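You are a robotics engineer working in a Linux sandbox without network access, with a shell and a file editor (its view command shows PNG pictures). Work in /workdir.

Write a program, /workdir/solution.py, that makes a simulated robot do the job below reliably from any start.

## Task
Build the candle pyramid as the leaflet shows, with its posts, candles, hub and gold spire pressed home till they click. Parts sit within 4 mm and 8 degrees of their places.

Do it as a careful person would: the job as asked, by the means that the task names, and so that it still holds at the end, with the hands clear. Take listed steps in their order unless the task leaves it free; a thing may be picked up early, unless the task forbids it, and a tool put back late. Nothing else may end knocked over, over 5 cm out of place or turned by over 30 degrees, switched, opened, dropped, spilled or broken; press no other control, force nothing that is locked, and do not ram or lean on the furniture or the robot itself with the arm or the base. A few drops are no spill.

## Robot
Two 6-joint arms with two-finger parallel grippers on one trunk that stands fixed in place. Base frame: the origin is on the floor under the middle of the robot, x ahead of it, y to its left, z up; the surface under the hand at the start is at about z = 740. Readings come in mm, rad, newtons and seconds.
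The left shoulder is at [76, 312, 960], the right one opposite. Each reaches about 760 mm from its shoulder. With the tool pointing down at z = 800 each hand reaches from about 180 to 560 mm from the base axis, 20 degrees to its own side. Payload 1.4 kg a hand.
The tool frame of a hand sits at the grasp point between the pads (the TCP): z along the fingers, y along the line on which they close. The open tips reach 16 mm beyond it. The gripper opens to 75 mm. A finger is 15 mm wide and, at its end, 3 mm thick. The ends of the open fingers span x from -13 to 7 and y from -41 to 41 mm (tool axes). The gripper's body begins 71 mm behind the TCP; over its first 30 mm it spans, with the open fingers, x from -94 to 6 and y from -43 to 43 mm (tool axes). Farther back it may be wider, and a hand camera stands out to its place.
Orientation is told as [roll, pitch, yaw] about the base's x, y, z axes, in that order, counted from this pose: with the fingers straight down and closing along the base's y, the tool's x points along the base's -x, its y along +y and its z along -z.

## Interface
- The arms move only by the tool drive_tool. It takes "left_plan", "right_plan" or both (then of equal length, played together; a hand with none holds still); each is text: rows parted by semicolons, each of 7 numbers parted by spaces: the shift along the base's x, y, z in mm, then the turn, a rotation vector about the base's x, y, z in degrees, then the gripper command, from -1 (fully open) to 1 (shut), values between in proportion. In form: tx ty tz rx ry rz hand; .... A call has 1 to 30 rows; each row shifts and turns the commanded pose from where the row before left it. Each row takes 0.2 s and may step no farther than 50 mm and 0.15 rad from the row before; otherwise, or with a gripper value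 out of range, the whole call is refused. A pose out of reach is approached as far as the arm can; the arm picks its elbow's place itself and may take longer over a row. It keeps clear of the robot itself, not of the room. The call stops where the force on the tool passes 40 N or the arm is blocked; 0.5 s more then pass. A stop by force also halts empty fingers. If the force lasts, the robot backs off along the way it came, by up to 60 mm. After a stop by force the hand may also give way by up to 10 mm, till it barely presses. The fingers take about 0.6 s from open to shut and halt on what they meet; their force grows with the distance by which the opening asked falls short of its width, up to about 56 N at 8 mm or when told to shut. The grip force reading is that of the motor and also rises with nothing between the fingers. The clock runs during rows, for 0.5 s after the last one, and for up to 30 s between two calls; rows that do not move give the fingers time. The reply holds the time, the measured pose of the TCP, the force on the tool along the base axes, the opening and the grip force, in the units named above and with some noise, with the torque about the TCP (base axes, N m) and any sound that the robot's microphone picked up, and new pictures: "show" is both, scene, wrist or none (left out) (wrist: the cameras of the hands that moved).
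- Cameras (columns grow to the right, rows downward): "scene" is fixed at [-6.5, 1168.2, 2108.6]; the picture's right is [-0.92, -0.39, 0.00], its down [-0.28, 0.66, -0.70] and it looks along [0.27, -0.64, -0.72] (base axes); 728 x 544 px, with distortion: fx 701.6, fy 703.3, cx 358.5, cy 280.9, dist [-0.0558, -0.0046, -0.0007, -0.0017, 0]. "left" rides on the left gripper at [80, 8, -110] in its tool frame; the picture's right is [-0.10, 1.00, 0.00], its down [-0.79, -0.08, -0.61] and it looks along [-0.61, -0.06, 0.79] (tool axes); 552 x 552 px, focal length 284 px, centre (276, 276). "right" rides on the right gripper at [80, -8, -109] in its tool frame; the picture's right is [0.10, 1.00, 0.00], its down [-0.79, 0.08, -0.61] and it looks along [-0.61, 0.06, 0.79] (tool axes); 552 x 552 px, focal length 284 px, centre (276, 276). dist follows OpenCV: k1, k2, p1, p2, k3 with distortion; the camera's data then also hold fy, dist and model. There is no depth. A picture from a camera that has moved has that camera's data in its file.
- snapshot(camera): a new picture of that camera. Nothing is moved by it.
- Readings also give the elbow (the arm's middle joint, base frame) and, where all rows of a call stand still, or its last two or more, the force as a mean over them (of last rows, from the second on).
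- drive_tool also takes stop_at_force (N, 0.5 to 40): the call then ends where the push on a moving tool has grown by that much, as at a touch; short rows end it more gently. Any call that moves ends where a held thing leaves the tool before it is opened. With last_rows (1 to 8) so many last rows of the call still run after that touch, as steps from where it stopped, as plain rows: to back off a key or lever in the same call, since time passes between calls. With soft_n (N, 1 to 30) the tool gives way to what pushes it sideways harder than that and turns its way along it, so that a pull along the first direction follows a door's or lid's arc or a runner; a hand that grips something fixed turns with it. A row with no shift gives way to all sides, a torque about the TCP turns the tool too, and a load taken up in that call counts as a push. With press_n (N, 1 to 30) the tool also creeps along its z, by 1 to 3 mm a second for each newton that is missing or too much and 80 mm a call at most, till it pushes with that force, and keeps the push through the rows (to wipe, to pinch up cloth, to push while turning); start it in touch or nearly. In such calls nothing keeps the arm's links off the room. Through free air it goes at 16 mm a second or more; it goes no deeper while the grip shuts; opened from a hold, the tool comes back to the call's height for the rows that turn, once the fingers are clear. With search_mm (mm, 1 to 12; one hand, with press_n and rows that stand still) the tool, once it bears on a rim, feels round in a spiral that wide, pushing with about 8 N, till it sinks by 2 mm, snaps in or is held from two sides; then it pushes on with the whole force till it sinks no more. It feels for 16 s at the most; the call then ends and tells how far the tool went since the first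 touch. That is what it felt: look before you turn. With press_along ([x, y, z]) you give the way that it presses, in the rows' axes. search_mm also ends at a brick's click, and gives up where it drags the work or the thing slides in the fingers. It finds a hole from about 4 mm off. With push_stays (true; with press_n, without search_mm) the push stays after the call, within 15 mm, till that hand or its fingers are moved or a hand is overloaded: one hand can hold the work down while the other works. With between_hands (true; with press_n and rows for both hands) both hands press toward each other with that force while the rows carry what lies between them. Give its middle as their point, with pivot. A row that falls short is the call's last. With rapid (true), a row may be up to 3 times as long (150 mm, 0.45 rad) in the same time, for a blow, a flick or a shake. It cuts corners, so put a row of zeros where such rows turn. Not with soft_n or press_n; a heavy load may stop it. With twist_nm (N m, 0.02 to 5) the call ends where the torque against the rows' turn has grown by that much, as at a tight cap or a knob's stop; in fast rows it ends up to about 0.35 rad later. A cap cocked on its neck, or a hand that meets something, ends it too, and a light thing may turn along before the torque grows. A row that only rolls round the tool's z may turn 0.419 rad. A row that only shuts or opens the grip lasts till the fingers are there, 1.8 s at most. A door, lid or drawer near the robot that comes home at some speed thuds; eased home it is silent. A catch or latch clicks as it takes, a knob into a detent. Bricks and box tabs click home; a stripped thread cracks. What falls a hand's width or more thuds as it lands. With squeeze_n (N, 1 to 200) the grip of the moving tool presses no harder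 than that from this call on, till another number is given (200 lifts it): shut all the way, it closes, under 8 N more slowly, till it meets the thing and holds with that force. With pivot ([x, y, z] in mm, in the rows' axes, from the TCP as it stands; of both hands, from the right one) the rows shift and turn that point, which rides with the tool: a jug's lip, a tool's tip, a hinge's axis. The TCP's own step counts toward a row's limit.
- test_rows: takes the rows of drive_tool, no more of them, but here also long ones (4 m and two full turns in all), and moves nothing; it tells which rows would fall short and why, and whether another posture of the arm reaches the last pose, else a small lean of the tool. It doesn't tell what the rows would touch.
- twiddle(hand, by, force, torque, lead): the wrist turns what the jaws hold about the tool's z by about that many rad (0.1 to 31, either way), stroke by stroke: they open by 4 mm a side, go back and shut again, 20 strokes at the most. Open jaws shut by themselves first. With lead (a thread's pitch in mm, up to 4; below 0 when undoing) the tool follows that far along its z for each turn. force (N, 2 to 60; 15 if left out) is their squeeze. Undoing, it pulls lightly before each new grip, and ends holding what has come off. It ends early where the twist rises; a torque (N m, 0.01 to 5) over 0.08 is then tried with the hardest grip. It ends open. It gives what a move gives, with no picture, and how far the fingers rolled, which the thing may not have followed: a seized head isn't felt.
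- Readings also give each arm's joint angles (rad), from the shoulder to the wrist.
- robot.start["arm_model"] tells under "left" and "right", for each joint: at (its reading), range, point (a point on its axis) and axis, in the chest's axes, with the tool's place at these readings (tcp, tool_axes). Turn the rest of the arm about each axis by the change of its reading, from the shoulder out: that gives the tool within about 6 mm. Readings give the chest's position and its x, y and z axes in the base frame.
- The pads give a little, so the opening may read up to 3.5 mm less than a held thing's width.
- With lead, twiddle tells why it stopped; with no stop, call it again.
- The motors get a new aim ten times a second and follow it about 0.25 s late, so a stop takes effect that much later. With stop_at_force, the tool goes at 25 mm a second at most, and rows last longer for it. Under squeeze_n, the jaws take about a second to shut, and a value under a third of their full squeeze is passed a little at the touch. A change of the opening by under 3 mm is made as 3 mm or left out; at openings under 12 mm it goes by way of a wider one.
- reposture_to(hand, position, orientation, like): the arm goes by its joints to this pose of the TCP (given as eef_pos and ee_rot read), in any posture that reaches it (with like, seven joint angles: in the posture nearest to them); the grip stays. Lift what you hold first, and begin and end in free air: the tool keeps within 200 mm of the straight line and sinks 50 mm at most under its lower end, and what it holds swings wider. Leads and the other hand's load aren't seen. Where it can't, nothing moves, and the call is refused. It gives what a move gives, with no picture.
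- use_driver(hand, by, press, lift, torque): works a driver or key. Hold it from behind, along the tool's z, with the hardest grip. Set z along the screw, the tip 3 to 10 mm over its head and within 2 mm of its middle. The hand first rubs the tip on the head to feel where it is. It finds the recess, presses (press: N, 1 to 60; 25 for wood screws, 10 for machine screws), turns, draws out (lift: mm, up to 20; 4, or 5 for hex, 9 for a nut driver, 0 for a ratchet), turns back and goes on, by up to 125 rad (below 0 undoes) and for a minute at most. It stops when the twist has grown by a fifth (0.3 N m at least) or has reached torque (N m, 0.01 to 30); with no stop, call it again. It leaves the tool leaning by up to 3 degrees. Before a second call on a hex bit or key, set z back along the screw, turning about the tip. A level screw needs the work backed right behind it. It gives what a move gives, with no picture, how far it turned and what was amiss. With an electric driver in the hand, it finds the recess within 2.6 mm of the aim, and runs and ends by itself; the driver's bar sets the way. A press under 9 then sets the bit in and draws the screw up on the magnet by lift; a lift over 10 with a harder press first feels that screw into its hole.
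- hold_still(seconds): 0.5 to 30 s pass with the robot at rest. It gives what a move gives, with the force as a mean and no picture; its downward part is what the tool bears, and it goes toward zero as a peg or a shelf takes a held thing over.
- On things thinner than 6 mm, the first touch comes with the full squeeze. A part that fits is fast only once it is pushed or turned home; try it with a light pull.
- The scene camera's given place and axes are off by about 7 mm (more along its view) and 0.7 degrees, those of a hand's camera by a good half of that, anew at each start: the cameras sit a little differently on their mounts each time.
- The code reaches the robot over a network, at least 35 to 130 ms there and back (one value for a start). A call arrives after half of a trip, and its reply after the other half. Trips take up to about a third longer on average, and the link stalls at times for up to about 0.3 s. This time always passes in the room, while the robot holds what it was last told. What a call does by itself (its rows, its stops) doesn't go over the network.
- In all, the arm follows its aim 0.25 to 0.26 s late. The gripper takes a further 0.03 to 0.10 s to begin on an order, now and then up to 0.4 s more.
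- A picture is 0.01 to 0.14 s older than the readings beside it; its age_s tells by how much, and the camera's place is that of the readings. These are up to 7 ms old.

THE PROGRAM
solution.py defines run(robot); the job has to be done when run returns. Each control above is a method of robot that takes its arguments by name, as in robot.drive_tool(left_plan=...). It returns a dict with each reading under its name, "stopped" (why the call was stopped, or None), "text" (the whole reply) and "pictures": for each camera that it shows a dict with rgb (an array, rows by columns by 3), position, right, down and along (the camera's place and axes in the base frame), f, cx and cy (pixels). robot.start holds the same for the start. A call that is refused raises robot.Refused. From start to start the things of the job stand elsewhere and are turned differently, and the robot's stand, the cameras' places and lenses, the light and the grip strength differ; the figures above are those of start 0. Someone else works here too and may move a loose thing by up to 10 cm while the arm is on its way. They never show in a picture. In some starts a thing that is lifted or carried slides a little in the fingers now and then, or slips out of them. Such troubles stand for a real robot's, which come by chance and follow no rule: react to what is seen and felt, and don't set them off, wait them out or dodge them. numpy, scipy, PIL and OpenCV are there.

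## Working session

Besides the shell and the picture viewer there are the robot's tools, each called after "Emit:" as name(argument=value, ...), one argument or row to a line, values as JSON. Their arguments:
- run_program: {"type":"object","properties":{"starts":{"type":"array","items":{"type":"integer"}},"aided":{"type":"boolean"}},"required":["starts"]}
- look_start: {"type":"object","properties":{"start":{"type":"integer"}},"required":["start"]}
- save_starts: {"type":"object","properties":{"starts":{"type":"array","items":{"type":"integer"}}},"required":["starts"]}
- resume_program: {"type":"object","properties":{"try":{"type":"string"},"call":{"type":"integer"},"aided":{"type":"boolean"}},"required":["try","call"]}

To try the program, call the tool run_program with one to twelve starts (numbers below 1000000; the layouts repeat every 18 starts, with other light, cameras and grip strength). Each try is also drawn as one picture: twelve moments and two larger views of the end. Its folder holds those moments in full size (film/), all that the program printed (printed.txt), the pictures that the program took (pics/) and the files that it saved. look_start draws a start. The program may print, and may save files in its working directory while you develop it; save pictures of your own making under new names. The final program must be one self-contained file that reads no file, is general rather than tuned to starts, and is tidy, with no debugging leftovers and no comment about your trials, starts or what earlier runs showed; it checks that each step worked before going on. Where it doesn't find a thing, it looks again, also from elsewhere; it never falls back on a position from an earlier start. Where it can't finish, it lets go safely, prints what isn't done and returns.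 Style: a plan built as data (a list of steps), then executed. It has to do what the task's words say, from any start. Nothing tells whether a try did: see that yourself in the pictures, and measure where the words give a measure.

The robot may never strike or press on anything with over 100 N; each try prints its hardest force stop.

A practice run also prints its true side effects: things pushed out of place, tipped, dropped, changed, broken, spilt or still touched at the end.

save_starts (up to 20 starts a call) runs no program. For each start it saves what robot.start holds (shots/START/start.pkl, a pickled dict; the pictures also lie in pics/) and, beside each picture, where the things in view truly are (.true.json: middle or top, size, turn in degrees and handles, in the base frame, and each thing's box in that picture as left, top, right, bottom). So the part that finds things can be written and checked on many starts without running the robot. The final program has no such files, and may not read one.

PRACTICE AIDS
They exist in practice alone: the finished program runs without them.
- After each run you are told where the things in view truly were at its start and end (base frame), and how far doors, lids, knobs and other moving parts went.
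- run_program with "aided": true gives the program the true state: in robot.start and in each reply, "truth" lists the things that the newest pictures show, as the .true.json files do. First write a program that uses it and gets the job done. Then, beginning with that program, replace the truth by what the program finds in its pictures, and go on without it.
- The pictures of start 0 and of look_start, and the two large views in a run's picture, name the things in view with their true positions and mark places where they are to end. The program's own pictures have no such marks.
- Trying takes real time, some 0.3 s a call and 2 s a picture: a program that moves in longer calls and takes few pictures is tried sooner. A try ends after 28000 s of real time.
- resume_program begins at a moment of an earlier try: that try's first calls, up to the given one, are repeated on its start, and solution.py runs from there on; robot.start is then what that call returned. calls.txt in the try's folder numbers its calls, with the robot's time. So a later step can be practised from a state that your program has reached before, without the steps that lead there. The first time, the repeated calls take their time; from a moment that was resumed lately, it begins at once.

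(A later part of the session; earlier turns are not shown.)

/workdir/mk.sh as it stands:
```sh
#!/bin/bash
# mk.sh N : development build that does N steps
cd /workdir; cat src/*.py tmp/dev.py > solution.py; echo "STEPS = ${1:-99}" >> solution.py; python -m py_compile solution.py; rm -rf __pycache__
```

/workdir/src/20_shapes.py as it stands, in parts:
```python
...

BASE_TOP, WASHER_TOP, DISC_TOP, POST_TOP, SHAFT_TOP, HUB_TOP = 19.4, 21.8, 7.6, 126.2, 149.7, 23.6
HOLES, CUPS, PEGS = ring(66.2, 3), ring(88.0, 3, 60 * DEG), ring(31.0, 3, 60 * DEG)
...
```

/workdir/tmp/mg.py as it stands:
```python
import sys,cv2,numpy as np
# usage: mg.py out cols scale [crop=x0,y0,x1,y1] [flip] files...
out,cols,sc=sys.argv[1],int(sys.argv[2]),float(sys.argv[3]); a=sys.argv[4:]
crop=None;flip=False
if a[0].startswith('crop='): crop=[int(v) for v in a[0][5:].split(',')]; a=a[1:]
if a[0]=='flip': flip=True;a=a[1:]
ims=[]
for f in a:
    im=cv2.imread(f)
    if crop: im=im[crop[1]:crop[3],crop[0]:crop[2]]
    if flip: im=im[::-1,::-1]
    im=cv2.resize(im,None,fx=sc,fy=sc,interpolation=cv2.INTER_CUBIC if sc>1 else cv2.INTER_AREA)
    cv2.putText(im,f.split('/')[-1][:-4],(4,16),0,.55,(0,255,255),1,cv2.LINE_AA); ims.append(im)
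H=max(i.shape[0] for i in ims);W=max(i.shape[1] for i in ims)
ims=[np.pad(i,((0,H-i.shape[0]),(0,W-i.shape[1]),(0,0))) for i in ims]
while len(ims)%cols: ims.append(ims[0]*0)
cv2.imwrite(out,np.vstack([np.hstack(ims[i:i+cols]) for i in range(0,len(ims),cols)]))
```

```bash
cd /workdir && cat runs/011_start6/out.txt | cut -c1-150 | sed -n '22,200p'; python tmp/mg.py tmp/m.jpg 3 0.55 runs/011_start3/v00{13,28,42,65,70,81}.jpg
```

```text
 16   30  travel left <394.6 93.9 967.1 p14 h-48> [-0.61  1.37  0.99] q3 1.38
 17   30  look left base 0.84/252  
 17   30  search
 18   31  CHECKPOINT before step 0 call 18 real 67 s
 18   31  fit_part turntable
 18   31   pick left turntable <-5.4 0.0 101.7 p37 h0>
 18   31    take left turntable <-5.4 0.0 101.7 p37 h0>
 19   34     travel left <546.0 168.6 938.0 p36 h0> [-1.14  0.69  1.6 ] q3 1.45
 20   34     look left turnta 0.88/181 base 0.81/36  
 21   37     line <545.7 168.3 855.7 p36 h0> err [ 1.6  -0.65  0.88] F [-0.5 -0.1  1. ] 
 22   37     look left turnta 0.77/229 base 0.83/28  
 23   38     line <546.0 167.3 841.7 p36 h0> err [1.26 1.7  0.95] F [-0.4 -0.3  0.8] 
 24   40     line <546.0 167.3 841.7 p36 h0> err [ 2.13 -0.58  1.54] F [-1.5  0.2  0.4] 
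 25   41     line <546.0 167.3 841.7 p36 h0> err [ 1.34 -0.74  1.46] F [0.1 0.8 0.7] 
 26   43     line <546.0 167.3 841.7 p36 h0> err [-0.28 -0.28 -0.49] F [ 1.4 -0.3  0. ] 
 27   44     grip 0.00 gap 10.8 F [0.4  0.02 0.36]
 28   46    line <545.8 167.3 905.0 p36 h0> err [-2.36  1.05 -7.73] F [ 0.1  0.8 -0.9] 
 29   46    look left turnta 0.81/183 base 0.85/51  hand [56.04 -0.17 83.96]
 29   46   insert
 30   49   travel left <466.9 -50.4 928.6 p36 h-44> [-2.94  0.48 -1.23] q3 1.28
 31   49   look left turnta 0.80/189 base 0.88/74 OFF [-3.83  1.99 62.51] tilt 1.4 hand [56.19 -0.09 83.58]
 32   50   line <467.2 -49.9 907.4 p36 h-44> err [-2.54 -0.41 -1.05] F [-0.3  0.  -0.6] OFF [-2.93 -0.14 43.92] tilt 0.3
 33   50   look left turnta 0.80/182 base 0.86/91 OFF [-2.78  0.69 42.81] tilt 0.3 hand [56.22 -0.04 83.38]
 34   52   line <467.1 -50.0 907.2 p36 h-44> err [ 0.35  0.42 -0.69] F [ 0.3  0.7 -0.1] OFF [ 0.52  0.25 44.32] tilt 0.1
 35   53   line <467.1 -50.0 907.2 p36 h-44> err [ 0.57  0.66 -0.44] F [-0.5  0.7  0.2] OFF [ 0.86  0.63 44.57] tilt 0.1
 36   55   line <467.1 -50.0 907.2 p36 h-44> err [-0.92  0.1  -1.29] F [0.5 0.  0. ] OFF [-1.19  0.09 43.7 ] tilt 0.2
 37   56   line <467.1 -50.0 907.2 p36 h-44> err [-1.34  0.08 -1.46] F [-1.3  0.8 -0.3] OFF [-1.59  0.57 43.51] tilt 0.4
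 38   57   line <467.1 -50.0 899.2 p36 h-44> err [ 1.76 -1.17  4.76] F [-0.7 -0.3  1.6] OFF [ 2.21 -1.5  41.79] tilt 0.3
 39   58   push 3.0 F [-1.8  2.2  2.8] gap 10.8 OFF [ 2.1  -1.08 41.08] tilt 0.2
 40   58   look left turnta 0.79/183 base 0.88/80 OFF [ 3.54 -0.67 42.01] tilt 0.3 hand [56.34  0.07 83.21]
 41   60   push 0.0 F [-1.9  1.3 -0.7] gap 10.8 OFF [ 4.33 -0.31 43.41] tilt 0.4
 42   61   line <470.4 -50.2 910.1 p37 h-44> err [-2.05  0.59 -2.85] F [-1.4  1.7 -1. ] OFF [ 1.3   1.24 45.08] tilt 0.5
 43   62   line <466.8 -49.9 907.2 p37 h-44> err [ 1.66  0.44 -2.2 ] F [ 0.3 -0.5  0.1] OFF [ 1.24  0.74 42.77] tilt 0.3
 44   62   look left turnta 0.79/178 base 0.87/89 OFF [ 0.75  1.02 41.94] tilt 0.4 hand [56.35  0.1  83.1 ]
 45   64   line <466.4 -49.6 907.1 p37 h-44> err [-0.62 -0.59 -6.25] F [-0.8  1.8 -0.9] OFF [-1.4   0.38 38.71] tilt 0.5
 46   65   line <466.4 -49.6 907.1 p37 h-44> err [ 0.33  0.01 -4.22] F [ 0.5 -0.6 -0.1] OFF [-0.69  0.68 40.74] tilt 0.5
 47   67   line <466.4 -49.6 907.1 p37 h-44> err [ 0.27 -0.54 -2.29] F [-0.6 -0.6 -0.1] OFF [-0.59  0.23 42.68] tilt 0.4
 48   68   line <466.4 -49.6 907.1 p37 h-44> err [-0.05 -0.08 -4.5 ] F [ 1.3 -1.6 -0.5] OFF [-0.86  0.69 40.47] tilt 0.4
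 49   69   line <466.4 -49.6 899.1 p37 h-44> err [-0.87 -0.76 -1.14] F [ 2.1 -1.6 -0.6] OFF [-1.5  -0.37 35.85] tilt 0.2
 49   69   sink left  
 50   71    line <465.6 -50.4 861.1 p36 h-45> err [-0.29  0.47  9.17] F [ 0.7 -0.6 -0.3] OFF [-1.15 -0.39  8.21] tilt 0.3
 51   72    push 2 F [ 1.3 -1.3  0.4] gap 10.8 OFF [-1.62  0.15  5.55] tilt 0.3
 52   73    push 4 F [ 0.8 -1.3  2.7] gap 10.8 OFF [-1.34  0.65  1.4 ] tilt 0.4
 52   73   let_go left base
 53   74    push 0.0 F [-0.2  0.3 -0.5] gap 10.8 
 54   75    grip 18.30 gap 18.6 F [ 0.54 -0.82 -0.14]
 55   78    line <465.5 -48.9 962.6 p37 h-44> err [-0.64 -0.08 -7.52] F [ 0.2 -0.6  0.2] 
 56   78   look left turnta 0.87/186 base 0.86/106  
 56   78   misfit 1.33 mm 0.4 deg
 57   79  CHECKPOINT before step 1 call 57 real 174 s
 57   79  fit_part toadstool
 57   79   spin_rotor -2.79
 57   79   pick left toadstool <-7.0 2.5 33.0 p44 h-19>
 57   79    take left toadstool <-7.0 2.5 33.0 p44 h-19>
 58   84     travel left <438.1 170.0 818.0 p43 h-19> [ 2.59 -0.37  6.89] q3 2.37
 59   84     look left toadst 0.80/68 base 0.74/100  
 60   85     line <438.2 170.2 787.0 p43 h-19> err [2.77 0.13 3.84] F [ 0.  -0.2  1. ] 
 61   85     look left toadst 0.80/68 base 0.61/76  
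 62   87     line <438.2 170.1 773.0 p43 h-19> err [ 0.97 -0.63  2.01] F [ 1.  -0.5  0.8] 
 63   88     line <438.2 170.1 773.0 p43 h-19> err [ 1.52 -0.2   2.08] F [ 0.5 -0.1  0.7] 
 64   90     line <438.2 170.1 773.0 p43 h-19> err [ 0.81 -1.49  1.78] F [0.5 0.  0.4] 
 65   91     line <438.2 170.1 773.0 p43 h-19> err [-0.12  0.07  0.37] F [-0.6 -0.2  1. ] 
 66   92     grip 0.00 gap 23.0 F [-0.17 -0.07  1.1 ]
 67   93    line <437.8 169.9 802.3 p43 h-20> err [ 0.06 -0.18 -3.01] F [-0.3 -0.5 -1.2] 
 68   93    look left toadst 0.79/63 base 0.66/79  hand [18.11  0.41 29.78]
 68   93   insert
 69   96   travel left <442.6 -25.6 834.7 p45 h-44> [ 0.98 -1.76  3.48] q3 1.89
 70   96   look left toadst 0.76/52 turnta 0.83/151 base 0.78/233 OFF [ 2.36 -0.73 32.55] tilt 1.0 hand [18.06  0.44 29.69]
 71   97   line <442.2 -25.5 813.7 p45 h-44> err [-0.87  0.19  0.36] F [0.  0.4 0.9] OFF [-1.09  0.3  10.3 ] tilt 0.2
 72   97   look left toadst 0.80/55 turnta 0.79/135 base 0.78/241 OFF [-0.48  0.45 10.4 ] tilt 0.3 hand [18.14  0.36 29.71]
 73   99   line <442.0 -25.3 813.7 p45 h-44> err [-1.08 -1.15 -0.26] F [ 1.2 -0.4  0.5] OFF [-1.09 -1.24  9.75] tilt 0.4
 74  100   line <442.0 -25.3 813.7 p45 h-44> err [-0.7   0.71 -1.71] F [-0.6  1.2  1. ] OFF [-0.73  0.78  8.27] tilt 0.2
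 75  102   line <442.0 -25.3 813.7 p45 h-44> err [ 1.91 -1.45  1.5 ] F [ 0.   0.9 -0.8] OFF [ 2.04 -1.75 11.58] tilt 0.9
 76  103   line <442.0 -25.3 813.7 p45 h-44> err [ 0.03 -0.54  0.06] F [-0.6  0.6  0.7] OFF [-0.02 -0.53 10.05] tilt 0.2
 77  104   line <442.0 -25.3 805.7 p45 h-44> err [-0.5  -0.61  1.03] F [-0.1 -1.6  1.4] OFF [-0.64 -0.51  2.99] tilt 0.1
 77  104   sink left  
 78  106    line <441.5 -25.9 802.7 p45 h-44> err [ 0.05 -0.12  1.22] F [0.6 0.2 0.5] OFF [-0.59 -0.63  0.22] tilt 0.1
 79  107    push 2 F [-0.1  0.2  3. ] gap 23.0 OFF [-1.29 -0.26 -0.47] tilt 0.2
 79  107   let_go left turntable
 80  108    push 0.0 F [-1.1  1.1  0. ] gap 23.0 
 81  109    grip 30.50 gap 31.1 F [-0.05  0.02  0.31]
 82  110    line <441.6 -26.0 849.3 p45 h-44> err [-0.71  0.85 -5.95] F [-0.4 -0.4 -0.8] 
 83  110   look left toadst 0.83/60 base 0.80/236  
 83  110   misfit 0.94 mm 1.1 deg
 84  111  CHECKPOINT before step 2 call 84 real 245 s
```

View /workdir/tmp/m.jpg

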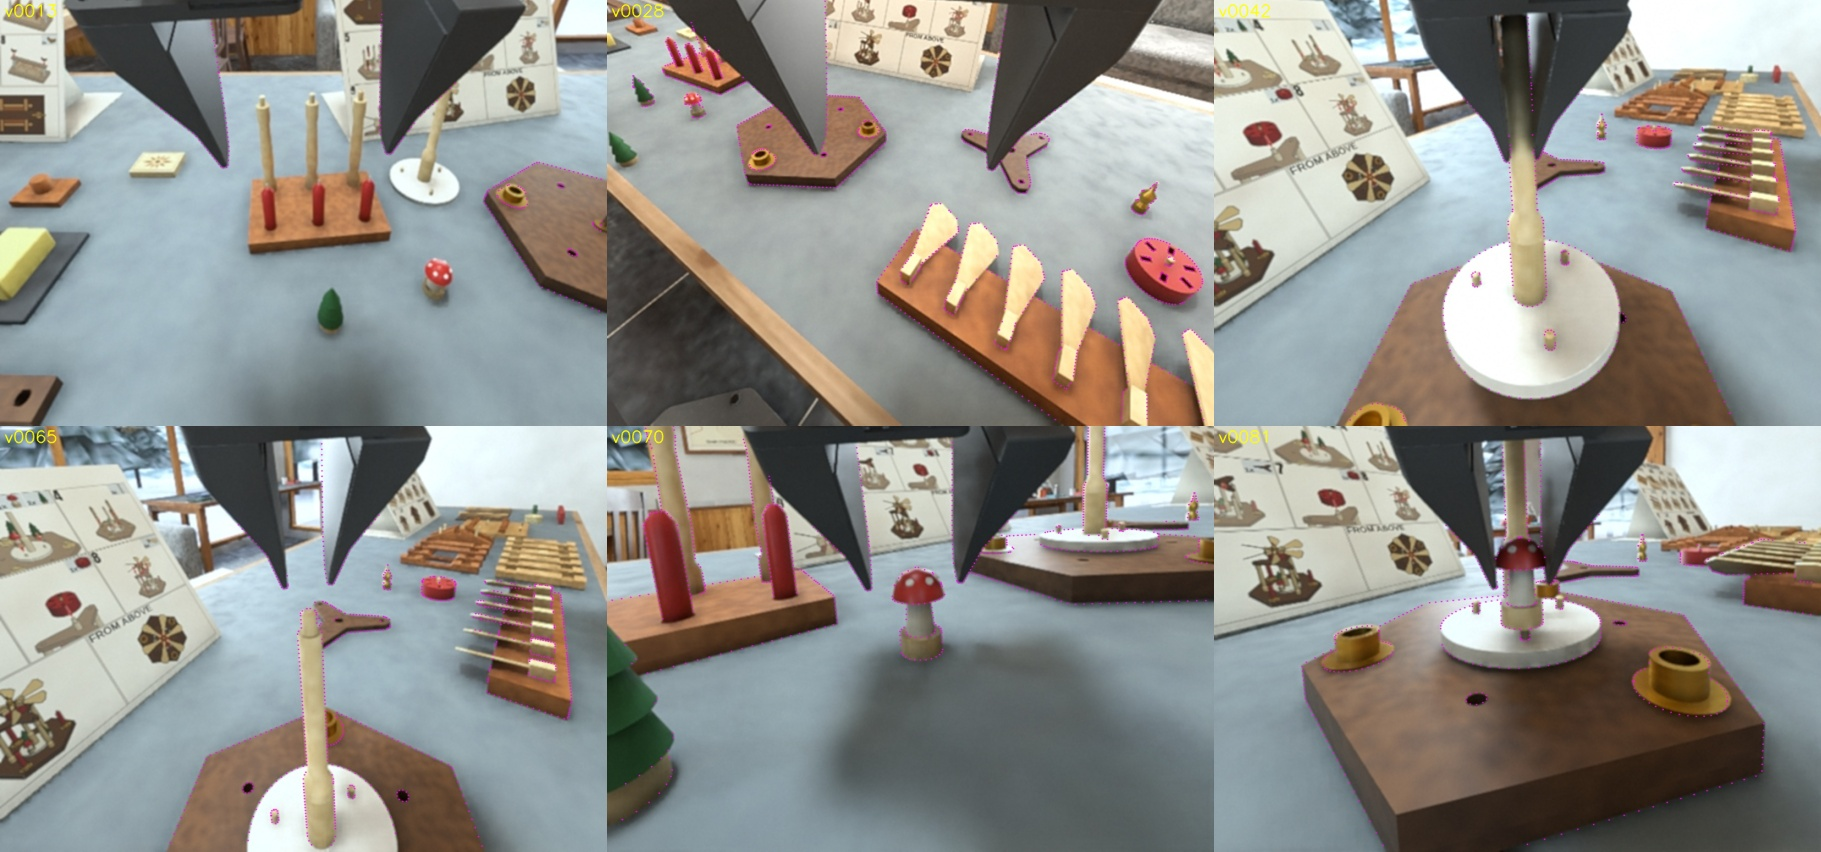

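```bash
cd /workdir && sed -i 's/BASE_TOP, WASHER_TOP, DISC_TOP, POST_TOP, SHAFT_TOP, HUB_TOP = 19.4, 21.8,/BASE_TOP, WASHER_TOP, DISC_TOP, POST_TOP, SHAFT_TOP, HUB_TOP = 19.4, 22.6,/' src/20_shapes.py && ./mk.sh 7 && tail -3 runs/011_start3/calls.txt
```

```text
91 127.9 s drive_tool
92 128.0 s snapshot
93 129.0 s drive_tool
```

Emit:
resume_program(
  try="011_start3",
  call=93,
  aided=true,
)

```text
start 3: the program ran to its end; ended at 306 s after 110 calls; force stops 0; side effects: none; picture: runs/012_start3/film.png
truly, at the start (base frame, mm): pyramid base middle [458.0, -18.0, 772.0], turned -89.0 degrees; turntable middle [550.0, 150.0, 821.0], turned -90.0 degrees; little fir middle [363.0, 290.0, 767.0], turned -83.0 degrees; little fir middle [278.0, 149.0, 767.0], turned -90.0 degrees; little toadstool middle [395.0, 187.0, 760.0], turned -107.0 degrees; crown plate middle [616.0, -296.0, 745.0], turned -120.0 degrees; fan vane middle [383.0, -267.0, 766.0], turned 0.0 degrees; fan vane middle [383.0, -313.0, 766.0], turned 0.0 degrees; fan vane middle [383.0, -359.0, 766.0], turned 0.0 degrees; fan vane middle [383.0, -405.0, 766.0], turned 0.0 degrees; fan vane middle [383.0, -451.0, 766.0], turned 0.0 degrees; fan vane middle [383.0, -497.0, 766.0], turned 0.0 degrees; turned post middle [517.0, 361.0, 821.0], turned -83.0 degrees; red candle middle [457.0, 354.0, 781.0], turned -83.0 degrees; turned post middle [523.0, 306.0, 821.0], turned -83.0 degrees; red candle middle [464.0, 299.0, 781.0], turned -83.0 degrees
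truly, at the end (base frame, mm): pyramid base middle [458.0, -18.0, 772.0], turned -89.0 degrees; turntable middle [458.0, -18.0, 844.0], turned -84.0 degrees; little fir middle [470.0, 10.0, 798.0], turned -172.0 degrees; little fir middle [476.0, -43.0, 798.0], turned -40.0 degrees; little toadstool middle [427.0, -22.0, 791.0], turned -81.0 degrees; crown plate middle [616.0, -296.0, 745.0], turned -120.0 degrees; fan vane middle [383.0, -267.0, 766.0], turned 0.0 degrees; fan vane middle [383.0, -313.0, 766.0], turned 0.0 degrees; fan vane middle [383.0, -359.0, 766.0], turned 0.0 degrees; fan vane middle [383.0, -405.0, 766.0], turned 0.0 degrees; fan vane middle [383.0, -451.0, 766.0], turned 0.0 degrees; fan vane middle [383.0, -497.0, 766.0], turned 0.0 degrees; turned post middle [517.0, 361.0, 821.0], turned -83.0 degrees; red candle middle [457.0, 354.0, 781.0], turned -83.0 degrees; turned post middle [523.0, 306.0, 821.0], turned -83.0 degrees; red candle middle [464.0, 299.0, 781.0], turned -83.0 degrees
part(PLAN[i]); checkpoint(b, i + 1)
    ~~~~~~~~~~^^^^^^^^^
  File "solution.py", line 1497, in g
    try: r = f(self, *a, **k)
             ~^^^^^^^^^^^^^^^
  File "solution.py", line 1441, in fit_part
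    raise Trouble(f"the {part.kind.name} does not sit")
<run_path>.Trouble: the fir does not sit
```

```bash
cd /workdir; cat runs/012_start3/out.txt | cut -c1-150 | head -150
```

```text
 93    0  fit_part fir
 93    0   spin_rotor 0.34
 93    0    spin_plan (0.36 left turntable <-4.7 2.7 101.7 p37 h-29> 1.05)
 93    0    take left turntable <-4.7 2.7 101.7 p37 h-29>
 94  150     travel left <454.4 -15.9 960.6 p37 h-69> [-1.11 -0.36  1.49] q3 1.29
 95  150     look left turnta 0.88/155 base 0.87/93  
 96  152     line <454.5 -15.9 878.2 p37 h-69> err [-0.72  0.85 -0.47] F [ 0.  -0.3  0.9] 
 97  152     look left turnta 0.77/200 base 0.78/174  
 98  154     line <454.5 -15.8 864.2 p37 h-69> err [-1.89  0.48 -0.46] F [ 0.6 -0.2  0.5] 
 99  155     line <454.5 -15.8 864.2 p37 h-69> err [ 1.35 -0.38 -0.17] F [-1.2  0.9  0.6] 
100  156     line <454.5 -15.8 864.2 p37 h-69> err [ 1.53 -0.71  0.41] F [0.4 0.1 0.3] 
101  158     line <454.5 -15.8 864.2 p37 h-69> err [ 0.04 -0.41  0.95] F [-0.3  0.   1.1] 
102  159     grip 0.00 gap 10.8 F [-0.33  0.27  0.64]
103  164    line <451.0 -21.1 864.1 p37 h-9> err [-0.77  1.48  1.16] F [-2.1  1.1  1.1] 
104  165    push 0.0 F [-0.2  0.5 -0.4] gap 10.8 
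105  166    grip 18.30 gap 17.8 F [ 0.16 -0.65 -0.12]
106  168    line <450.7 -19.2 960.6 p36 h-10> err [ 0.27  0.17 -2.48] F [ 0.   0.8 -1.1] 
107  168    look left turnta 0.86/169 base 0.84/137  
107  168   pick left fir <-7.0 2.5 20.5 p44 h-19>
107  168    take left fir <-7.0 2.5 20.5 p44 h-19>
108  175     travel left <355.6 291.1 830.0 p44 h-19> [-0.35 -0.96  0.43] q3 2.72
109  175     look left fir 0.86/63 base 0.70/90  
110  178     line <355.7 291.4 774.5 p43 h-19> err [-1.15  0.63 -3.03] F [ 0.5 -0.1  2. ] 
111  178     look left fir 0.76/62 base 0.79/51  
112  180     line <355.6 291.3 760.5 p43 h-19> err [-2.71  0.32 -2.38] F [ 0. -1.  1.] 
113  181     line <355.6 291.3 760.5 p43 h-19> err [ 0.95 -1.27  0.61] F [-0.1  0.8  0.3] 
114  182     line <355.6 291.3 760.5 p43 h-19> err [ 0.07 -1.07 -0.36] F [0.4 0.1 1.4] 
115  184     line <355.6 291.3 760.5 p43 h-19> err [-0.48  1.45 -1.15] F [ 0.3 -0.3  1.1] 
116  185     grip 0.00 gap 22.0 F [ 0.38 -0.08  1.11]
117  187    line <355.3 293.1 788.2 p43 h-18> err [3.42 0.33 0.24] F [-0.2  0.  -0.3] 
118  187    look left fir 0.68/45 base 0.77/55  hand [ 7.63 -0.02 20.34]
118  187   insert
119  191   travel left <462.0 18.0 821.0 p44 h-89> [3.05 0.97 6.87] q3 1.57
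120  191   look left fir 0.53/41 turnta 0.85/105 base 0.79/215 OFF [ 5.08  1.61 37.28] tilt 1.0 hand [ 7.75 -0.03 20.2 ]
121  193   line <462.0 18.1 800.0 p45 h-90> err [-1.85  1.12  0.61] F [0.8 0.6 0.7] OFF [-1.88  1.06 10.63] tilt 0.3
122  193   look left fir 0.57/43 turnta 0.78/92 base 0.76/221 OFF [-1.54  1.64 10.52] tilt 0.1 hand [ 7.85 -0.02 20.12]
123  194   line <461.8 18.1 799.9 p45 h-89> err [-1.69 -0.24  2.2 ] F [-0.7 -0.7  0.5] OFF [-1.87 -0.32 12.24] tilt 0.5
124  196   line <461.8 18.1 799.9 p45 h-89> err [ 0.9  -2.16  1.21] F [1.  0.4 0.8] OFF [ 1.12 -2.3  11.28] tilt 1.1
125  197   line <461.8 18.1 799.9 p45 h-89> err [-0.24 -0.39  0.99] F [ 0.9 -1.3  1.1] OFF [-0.17 -0.46 11.02] tilt 0.6
126  198   line <461.8 18.1 791.9 p45 h-89> err [-0.92  0.07 -0.86] F [-0.4  1.4  0.6] OFF [-1.09  0.12  1.12] tilt 0.2
126  198   sink left  
127  200    line <460.9 18.2 788.9 p45 h-90> err [-0.5   0.3   0.77] F [-0.3 -0.9  0.9] OFF [-1.57  0.4  -0.21] tilt 0.1
128  201    push 2 F [-1.3  0.1  1.6] gap 22.0 OFF [-2.17  0.67 -0.64] tilt 0.2
128  201   let_go left turntable
129  202    push 0.0 F [ 1.  -0.2  0.4] gap 22.0 
130  203    grip 29.50 gap 30.0 F [ 0.13  0.29 -0.26]
131  205    line <460.3 17.7 860.8 p45 h-90> err [-0.    0.29 -1.84] F [-1.  -0.4 -1.4] 
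132  205   look left fir 0.87/61 base 0.80/184  
132  205   misfit 1.97 mm 0.5 deg
133  206  CHECKPOINT before step 3 call 133 real 388 s
133  206  fit_part fir
133  206   spin_rotor 0.34
133  206   pick right fir <-3.7 -6.4 20.5 p44 h59>
133  206    take right fir <-3.7 -6.4 20.5 p44 h59>
134  222     travel left <285.0 330.0 1000.0 p14 h0> [-0.98 -1.79  3.65] q3 1.94
135  227     travel right <272.3 140.3 830.0 p44 h59> [4.61 0.88 1.99] q3 1.91
136  227     look right fir 0.85/64 base 0.86/15  
137  229     line <271.2 141.0 774.5 p44 h59> err [1.12 1.54 1.14] F [-0.5  0.1  0.7] 
138  229     look right fir 0.85/67  
139  230     line <271.0 140.9 760.5 p44 h59> err [1.29 0.1  0.55] F [-0.3  0.6  1.3] 
140  232     line <271.0 140.9 760.5 p44 h59> err [-0.14 -0.54 -0.28] F [ 0.1 -0.9  0.4] 
141  233     grip 0.00 gap 22.1 F [ 0.22 -0.44  1.44]
142  234    line <270.8 140.2 788.8 p43 h59> err [-0.51 -1.57 -5.97] F [ 0.4 -1.5 -0.8] 
143  234    look right fir 0.55/55  hand [ 7.88  0.16 19.37]
143  234   insert
144  241   travel right <482.5 -48.2 820.8 p44 h110> [-0.12  1.94  2.99] q3 1.04
145  241   look right fir 0.71/52 turnta 0.83/114 base 0.77/214 OFF [ 3.77 -0.93 35.09] tilt 0.7 hand [ 8.23  0.2  18.93]
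146  243   line <482.2 -46.4 799.7 p44 h111> err [ 0.4  -0.4   1.28] F [ 0.4 -0.2  1.1] OFF [ 0.49 -0.31 11.29] tilt 0.4
147  243   look right fir 0.65/50 turnta 0.84/87 base 0.74/229 OFF [ 1.01 -0.57 11.47] tilt 0.5 hand [ 8.35  0.23 18.83]
148  244   line <482.3 -46.3 799.6 p44 h111> err [-1.82 -0.7  -2.29] F [-1.2 -1.1  1.4] OFF [-1.95 -0.71  7.73] tilt 0.1
149  246   line <482.3 -46.3 799.6 p44 h111> err [-2.47 -0.87 -2.38] F [ 0.1 -0.3  2.3] OFF [-2.69 -0.93  7.63] tilt 0.6
150  247   line <482.3 -46.3 799.6 p44 h111> err [ 0.59 -0.4  -1.79] F [ 0.3 -0.2 -0.2] OFF [ 0.66 -0.4   8.2 ] tilt 0.5
151  249   line <482.3 -46.3 799.6 p44 h111> err [ 1.97  0.95 -0.43] F [-0.3 -0.6  0.6] OFF [2.11 1.06 9.59] tilt 0.7
152  250   line <482.3 -46.3 791.6 p44 h111> err [1.71 1.11 5.7 ] F [-1.8 -0.3  2.2] OFF [1.81 1.21 7.72] tilt 0.7
153  251   push 3.0 F [-1.1 -0.2  3.4] gap 22.1 OFF [ 2.18 -0.53  7.35] tilt 0.5
154  251   look right fir 0.68/54 turnta 0.81/84 base 0.74/225 OFF [2.12 1.03 7.87] tilt 0.6 hand [ 8.45  0.23 18.77]
155  252   push 0.0 F [-2.8 -0.8  0.3] gap 22.1 OFF [2.29 0.98 8.46] tilt 0.7
156  253   line <484.4 -45.6 802.6 p45 h111> err [-0.33 -0.57 -2.71] F [ 0.1 -0.1 -2.2] OFF [ 1.89  0.39 10.29] tilt 0.4
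157  255   line <482.3 -46.5 799.6 p45 h111> err [ 0.3   0.59 -1.75] F [ 1.3  0.3 -0.1] OFF [0.31 0.61 8.25] tilt 0.3
158  255   look right fir 0.70/53 turnta 0.82/76 base 0.73/224 OFF [ 0.38 -0.43  7.46] tilt 0.4 hand [ 8.57  0.24 18.65]
159  256   line <482.1 -45.5 799.6 p45 h111> err [-0.9  -0.89 -2.68] F [ 2.6 -0.1  0.7] OFF [-1.34 -0.54  7.33] tilt 0.0
160  258   line <482.1 -45.5 799.6 p45 h111> err [-1.65 -0.75 -3.24] F [-1.7 -0.5  0. ] OFF [-2.16 -0.47  6.76] tilt 0.4
161  259   line <482.1 -45.5 799.6 p45 h111> err [-0.96 -0.67  0.16] F [0.1 0.  0.2] OFF [-1.49 -0.39 10.16] tilt 0.3
162  261   line <482.1 -45.5 799.6 p45 h111> err [-0.5  -0.43 -1.19] F [ 0.5 -1.4  0.9] OFF [-0.92 -0.1   8.81] tilt 0.1
163  262   line <482.1 -45.5 791.6 p45 h111> err [1.66 0.5  5.21] F [ 2.4 -0.3  2.9] OFF [1.46 0.96 7.23] tilt 0.8
164  263   push 3.0 F [0.4 0.  3.4] gap 22.1 OFF [ 1.54 -0.05  6.85] tilt 0.7
165  263   look right fir 0.71/56 turnta 0.82/81 base 0.72/221 OFF [1.9  0.72 7.64] tilt 0.8 hand [ 8.61  0.24 18.59]
166  264   push 0.0 F [-2.5  0.3 -0.1] gap 22.1 OFF [2.28 0.38 8.45] tilt 0.8
167  265   line <484.5 -45.8 802.5 p45 h111> err [0.75 0.44 1.04] F [-0.3 -0.8  0.1] OFF [ 2.98  0.79 14.04] tilt 0.6
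168  267   line <482.3 -46.0 799.6 p45 h111> err [0.1  0.23 2.63] F [-0.8 -1.1 -0.1] OFF [ 0.02  0.2  12.63] tilt 0.1
169  267   look right fir 0.68/51 turnta 0.83/91 base 0.75/228 OFF [ 0.41 -0.69 12.26] tilt 0.2 hand [ 8.64  0.21 18.5 ]
170  268   line <482.2 -46.1 799.5 p45 h111> err [-0.84  0.17 -2.72] F [ 2.6 -0.7 -0.1] OFF [-0.87 -0.51  7.31] tilt 0.2
171  270   line <482.2 -46.1 799.5 p45 h111> err [ 0.36 -0.1  -1.59] F [ 1.5  0.  -0.1] OFF [ 0.4  -0.73  8.44] tilt 0.3
172  271   line <482.2 -46.1 799.5 p45 h111> err [-1.21 -0.01 -1.57] F [ 2.8  0.4 -0.6] OFF [-1.26 -0.7   8.46] tilt 0.1
173  273   line <482.2 -46.1 799.5 p45 h111> err [0.83 0.59 1.24] F [0.7 0.  0.2] OFF [ 0.86 -0.06 11.26] tilt 0.2
174  274   line <482.2 -46.1 791.5 p45 h111> err [1.12 0.83 5.29] F [0.7 0.4 0.9] OFF [1.28 0.21 7.31] tilt 0.6
175  275   push 3.0 F [1.9 0.  4.5] gap 22.0 OFF [ 1.38 -0.73  7.32] tilt 0.5
176  275   look right fir 0.69/57 turnta 0.82/83 base 0.74/222 OFF [1.7  0.58 7.86] tilt 0.6 hand [ 8.68  0.21 18.45]
177  276   push 0.0 F [-2.5 -0.4 -0.1] gap 22.1 OFF [ 1.47 -0.05  8.09] tilt 0.5
178  277   line <483.5 -46.0 802.4 p45 h111> err [ 0.04  0.48 -0.04] F [ 1.8  0.2 -0.7] OFF [ 1.45  0.41 12.96] tilt 0.3
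179  279   line <482.0 -45.9 799.5 p45 h111> err [-2.25 -1.19 -1.96] F [ 3.1 -0.3 -0.2] OFF [-2.44 -1.33  8.02] tilt 0.5
180  279   look right fir 0.72/48 turnta 0.82/72 base 0.74/229 OFF [-1.87 -2.08  7.74] tilt 0.6 hand [ 8.76  0.21 18.29]
181  280   line <482.5 -44.7 799.4 p45 h111> err [ 0.6  -0.51 -0.33] F [ 1.2  0.4 -0.7] OFF [1.14 0.19 9.67] tilt 0.1
182  282   line <482.5 -44.7 799.4 p45 h111> err [1.09 0.42 0.87] F [1.6 0.2 0.1] OFF [ 1.66  1.23 10.9 ] tilt 0.5
183  283   line <482.5 -44.7 799.4 p45 h111> err [ 0.37 -0.16 -1.36] F [2.3 1.  0.3] OFF [0.95 0.55 8.64] tilt 0.3
184  285   line <482.5 -44.7 799.4 p45 h111> err [ 0.19 -0.41  0.  ] F [0.9 0.  1. ] OFF [ 0.71  0.28 10.  ] tilt 0.1
185  286   line <482.5 -44.7 791.4 p45 h111> err [ 1.15 -0.12  5.29] F [ 1.2 -0.6  0.9] OFF [1.83 0.64 7.3 ] tilt 0.6
186  287   push 3.0 F [1.2 0.9 3.3] gap 22.1 OFF [ 2.14 -0.56  6.85] tilt 0.6
187  287   look right fir 0.71/56 turnta 0.82/81 base 0.74/227 OFF [1.9  0.45 7.99] tilt 0.7 hand [ 8.73  0.22 18.35]
188  288   push 0.0 F [-1.4  0.2 -1.4] gap 22.1 OFF [1.74 0.45 8.89] tilt 0.6
189  289   line <483.6 -45.5 802.4 p45 h111> err [-1.   -0.57 -2.96] F [-0.6 -0.8 -0.8] OFF [ 0.63 -0.17 10.03] tilt 0.3
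190  291   line <482.0 -45.8 799.4 p45 h111> err [-0.01  0.42 -0.68] F [2.9 0.8 0.2] OFF [-0.02  0.43  9.32] tilt 0.2
191  291   look right fir 0.71/51 turnta 0.82/80 base 0.74/225 OFF [-0.21 -0.18  8.58] tilt 0.1 hand [ 8.75  0.22 18.32]
192  292   line <481.1 -45.7 799.4 p45 h111> err [ 0.02 -0.3  -3.22] F [ 0.8  1.  -0.5] OFF [-1.01 -0.48  6.78] tilt 0.0
193  294   line <481.1 -45.7 799.4 p45 h111> err [-0.61 -0.77 -1.84] F [ 1.5  0.  -0.6] OFF [-1.75 -1.    8.16] tilt 0.4
194  295   line <481.1 -45.7 799.4 p45 h111> err [-0.93 -0.44 -3.03] F [ 1.8 -0.3  1. ] OFF [-1.95 -0.62  6.97] tilt 0.0
195  297   line <481.1 -45.7 799.4 p45 h111> err [-1.33 -0.45 -2.82] F [ 0.7  0.3 -0.1] OFF [-2.39 -0.65  7.18] tilt 0.1
196  298   line <481.1 -45.7 791.4 p45 h111> err [-0.75  0.22  5.15] F [ 0.6 -0.2 -0.2] OFF [-1.74  0.05  7.15] tilt 0.1
197  299   push 3.0 F [ 0.6  0.7 -0.6] gap 22.1 OFF [-3.99 -5.57  1.31] tilt 1.2
197  299   sink right  
198  300    line <478.2 -50.7 788.5 p44 h110> err [-0.3  -0.1   2.01] F [ 0.5  1.1 -0.3] OFF [-4.3  -5.7   1.01] tilt 1.3
199  301    push 2 F [-0.5  0.1  2.3] gap 22.1 OFF [-6.06 -8.01 -1.07] tilt 1.8
199  301   let_go right turntable
200  302    push 0.0 F [2.7 0.2 0.4] gap 22.1 
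201  303    grip 29.60 gap 30.2 F [ 0.49  0.13 -0.07]
202  305    line <476.5 -52.5 860.1 p44 h110> err [-2.06 -1.25 -7.73] F [ 0.6  0.  -0.6] 
203  305   look right fir 0.89/52 base 0.80/175 fir 0.01/32 toadst 0.22/68  
203  305   misfit 8.07 mm 1.2 deg
203  305  Traceback (most recent call last):
  File "solution.py", line 1579, in run
    b.fit_part(PLAN[i]); checkpoint(b, i + 1)
    ~~~~~~~~~~^^^^^^^^^
  File "solution.py", line 1497, in g
    try: r = f(self, *a, **k)
             ~^^^^^^^^^^^^^^^
  File "solution.py", line 1441, in fit_part
    raise Trouble(f"the {part.kind.name} does not sit")
<run_path>.Trouble: the fir does not sit
```

```bash
cd /workdir && python tmp/mg.py tmp/m.jpg 3 1.0 crop=250,80,850,560 runs/012_start3/v0{122,132,147,165,187,203}.jpg
```

```text
(no output)
```

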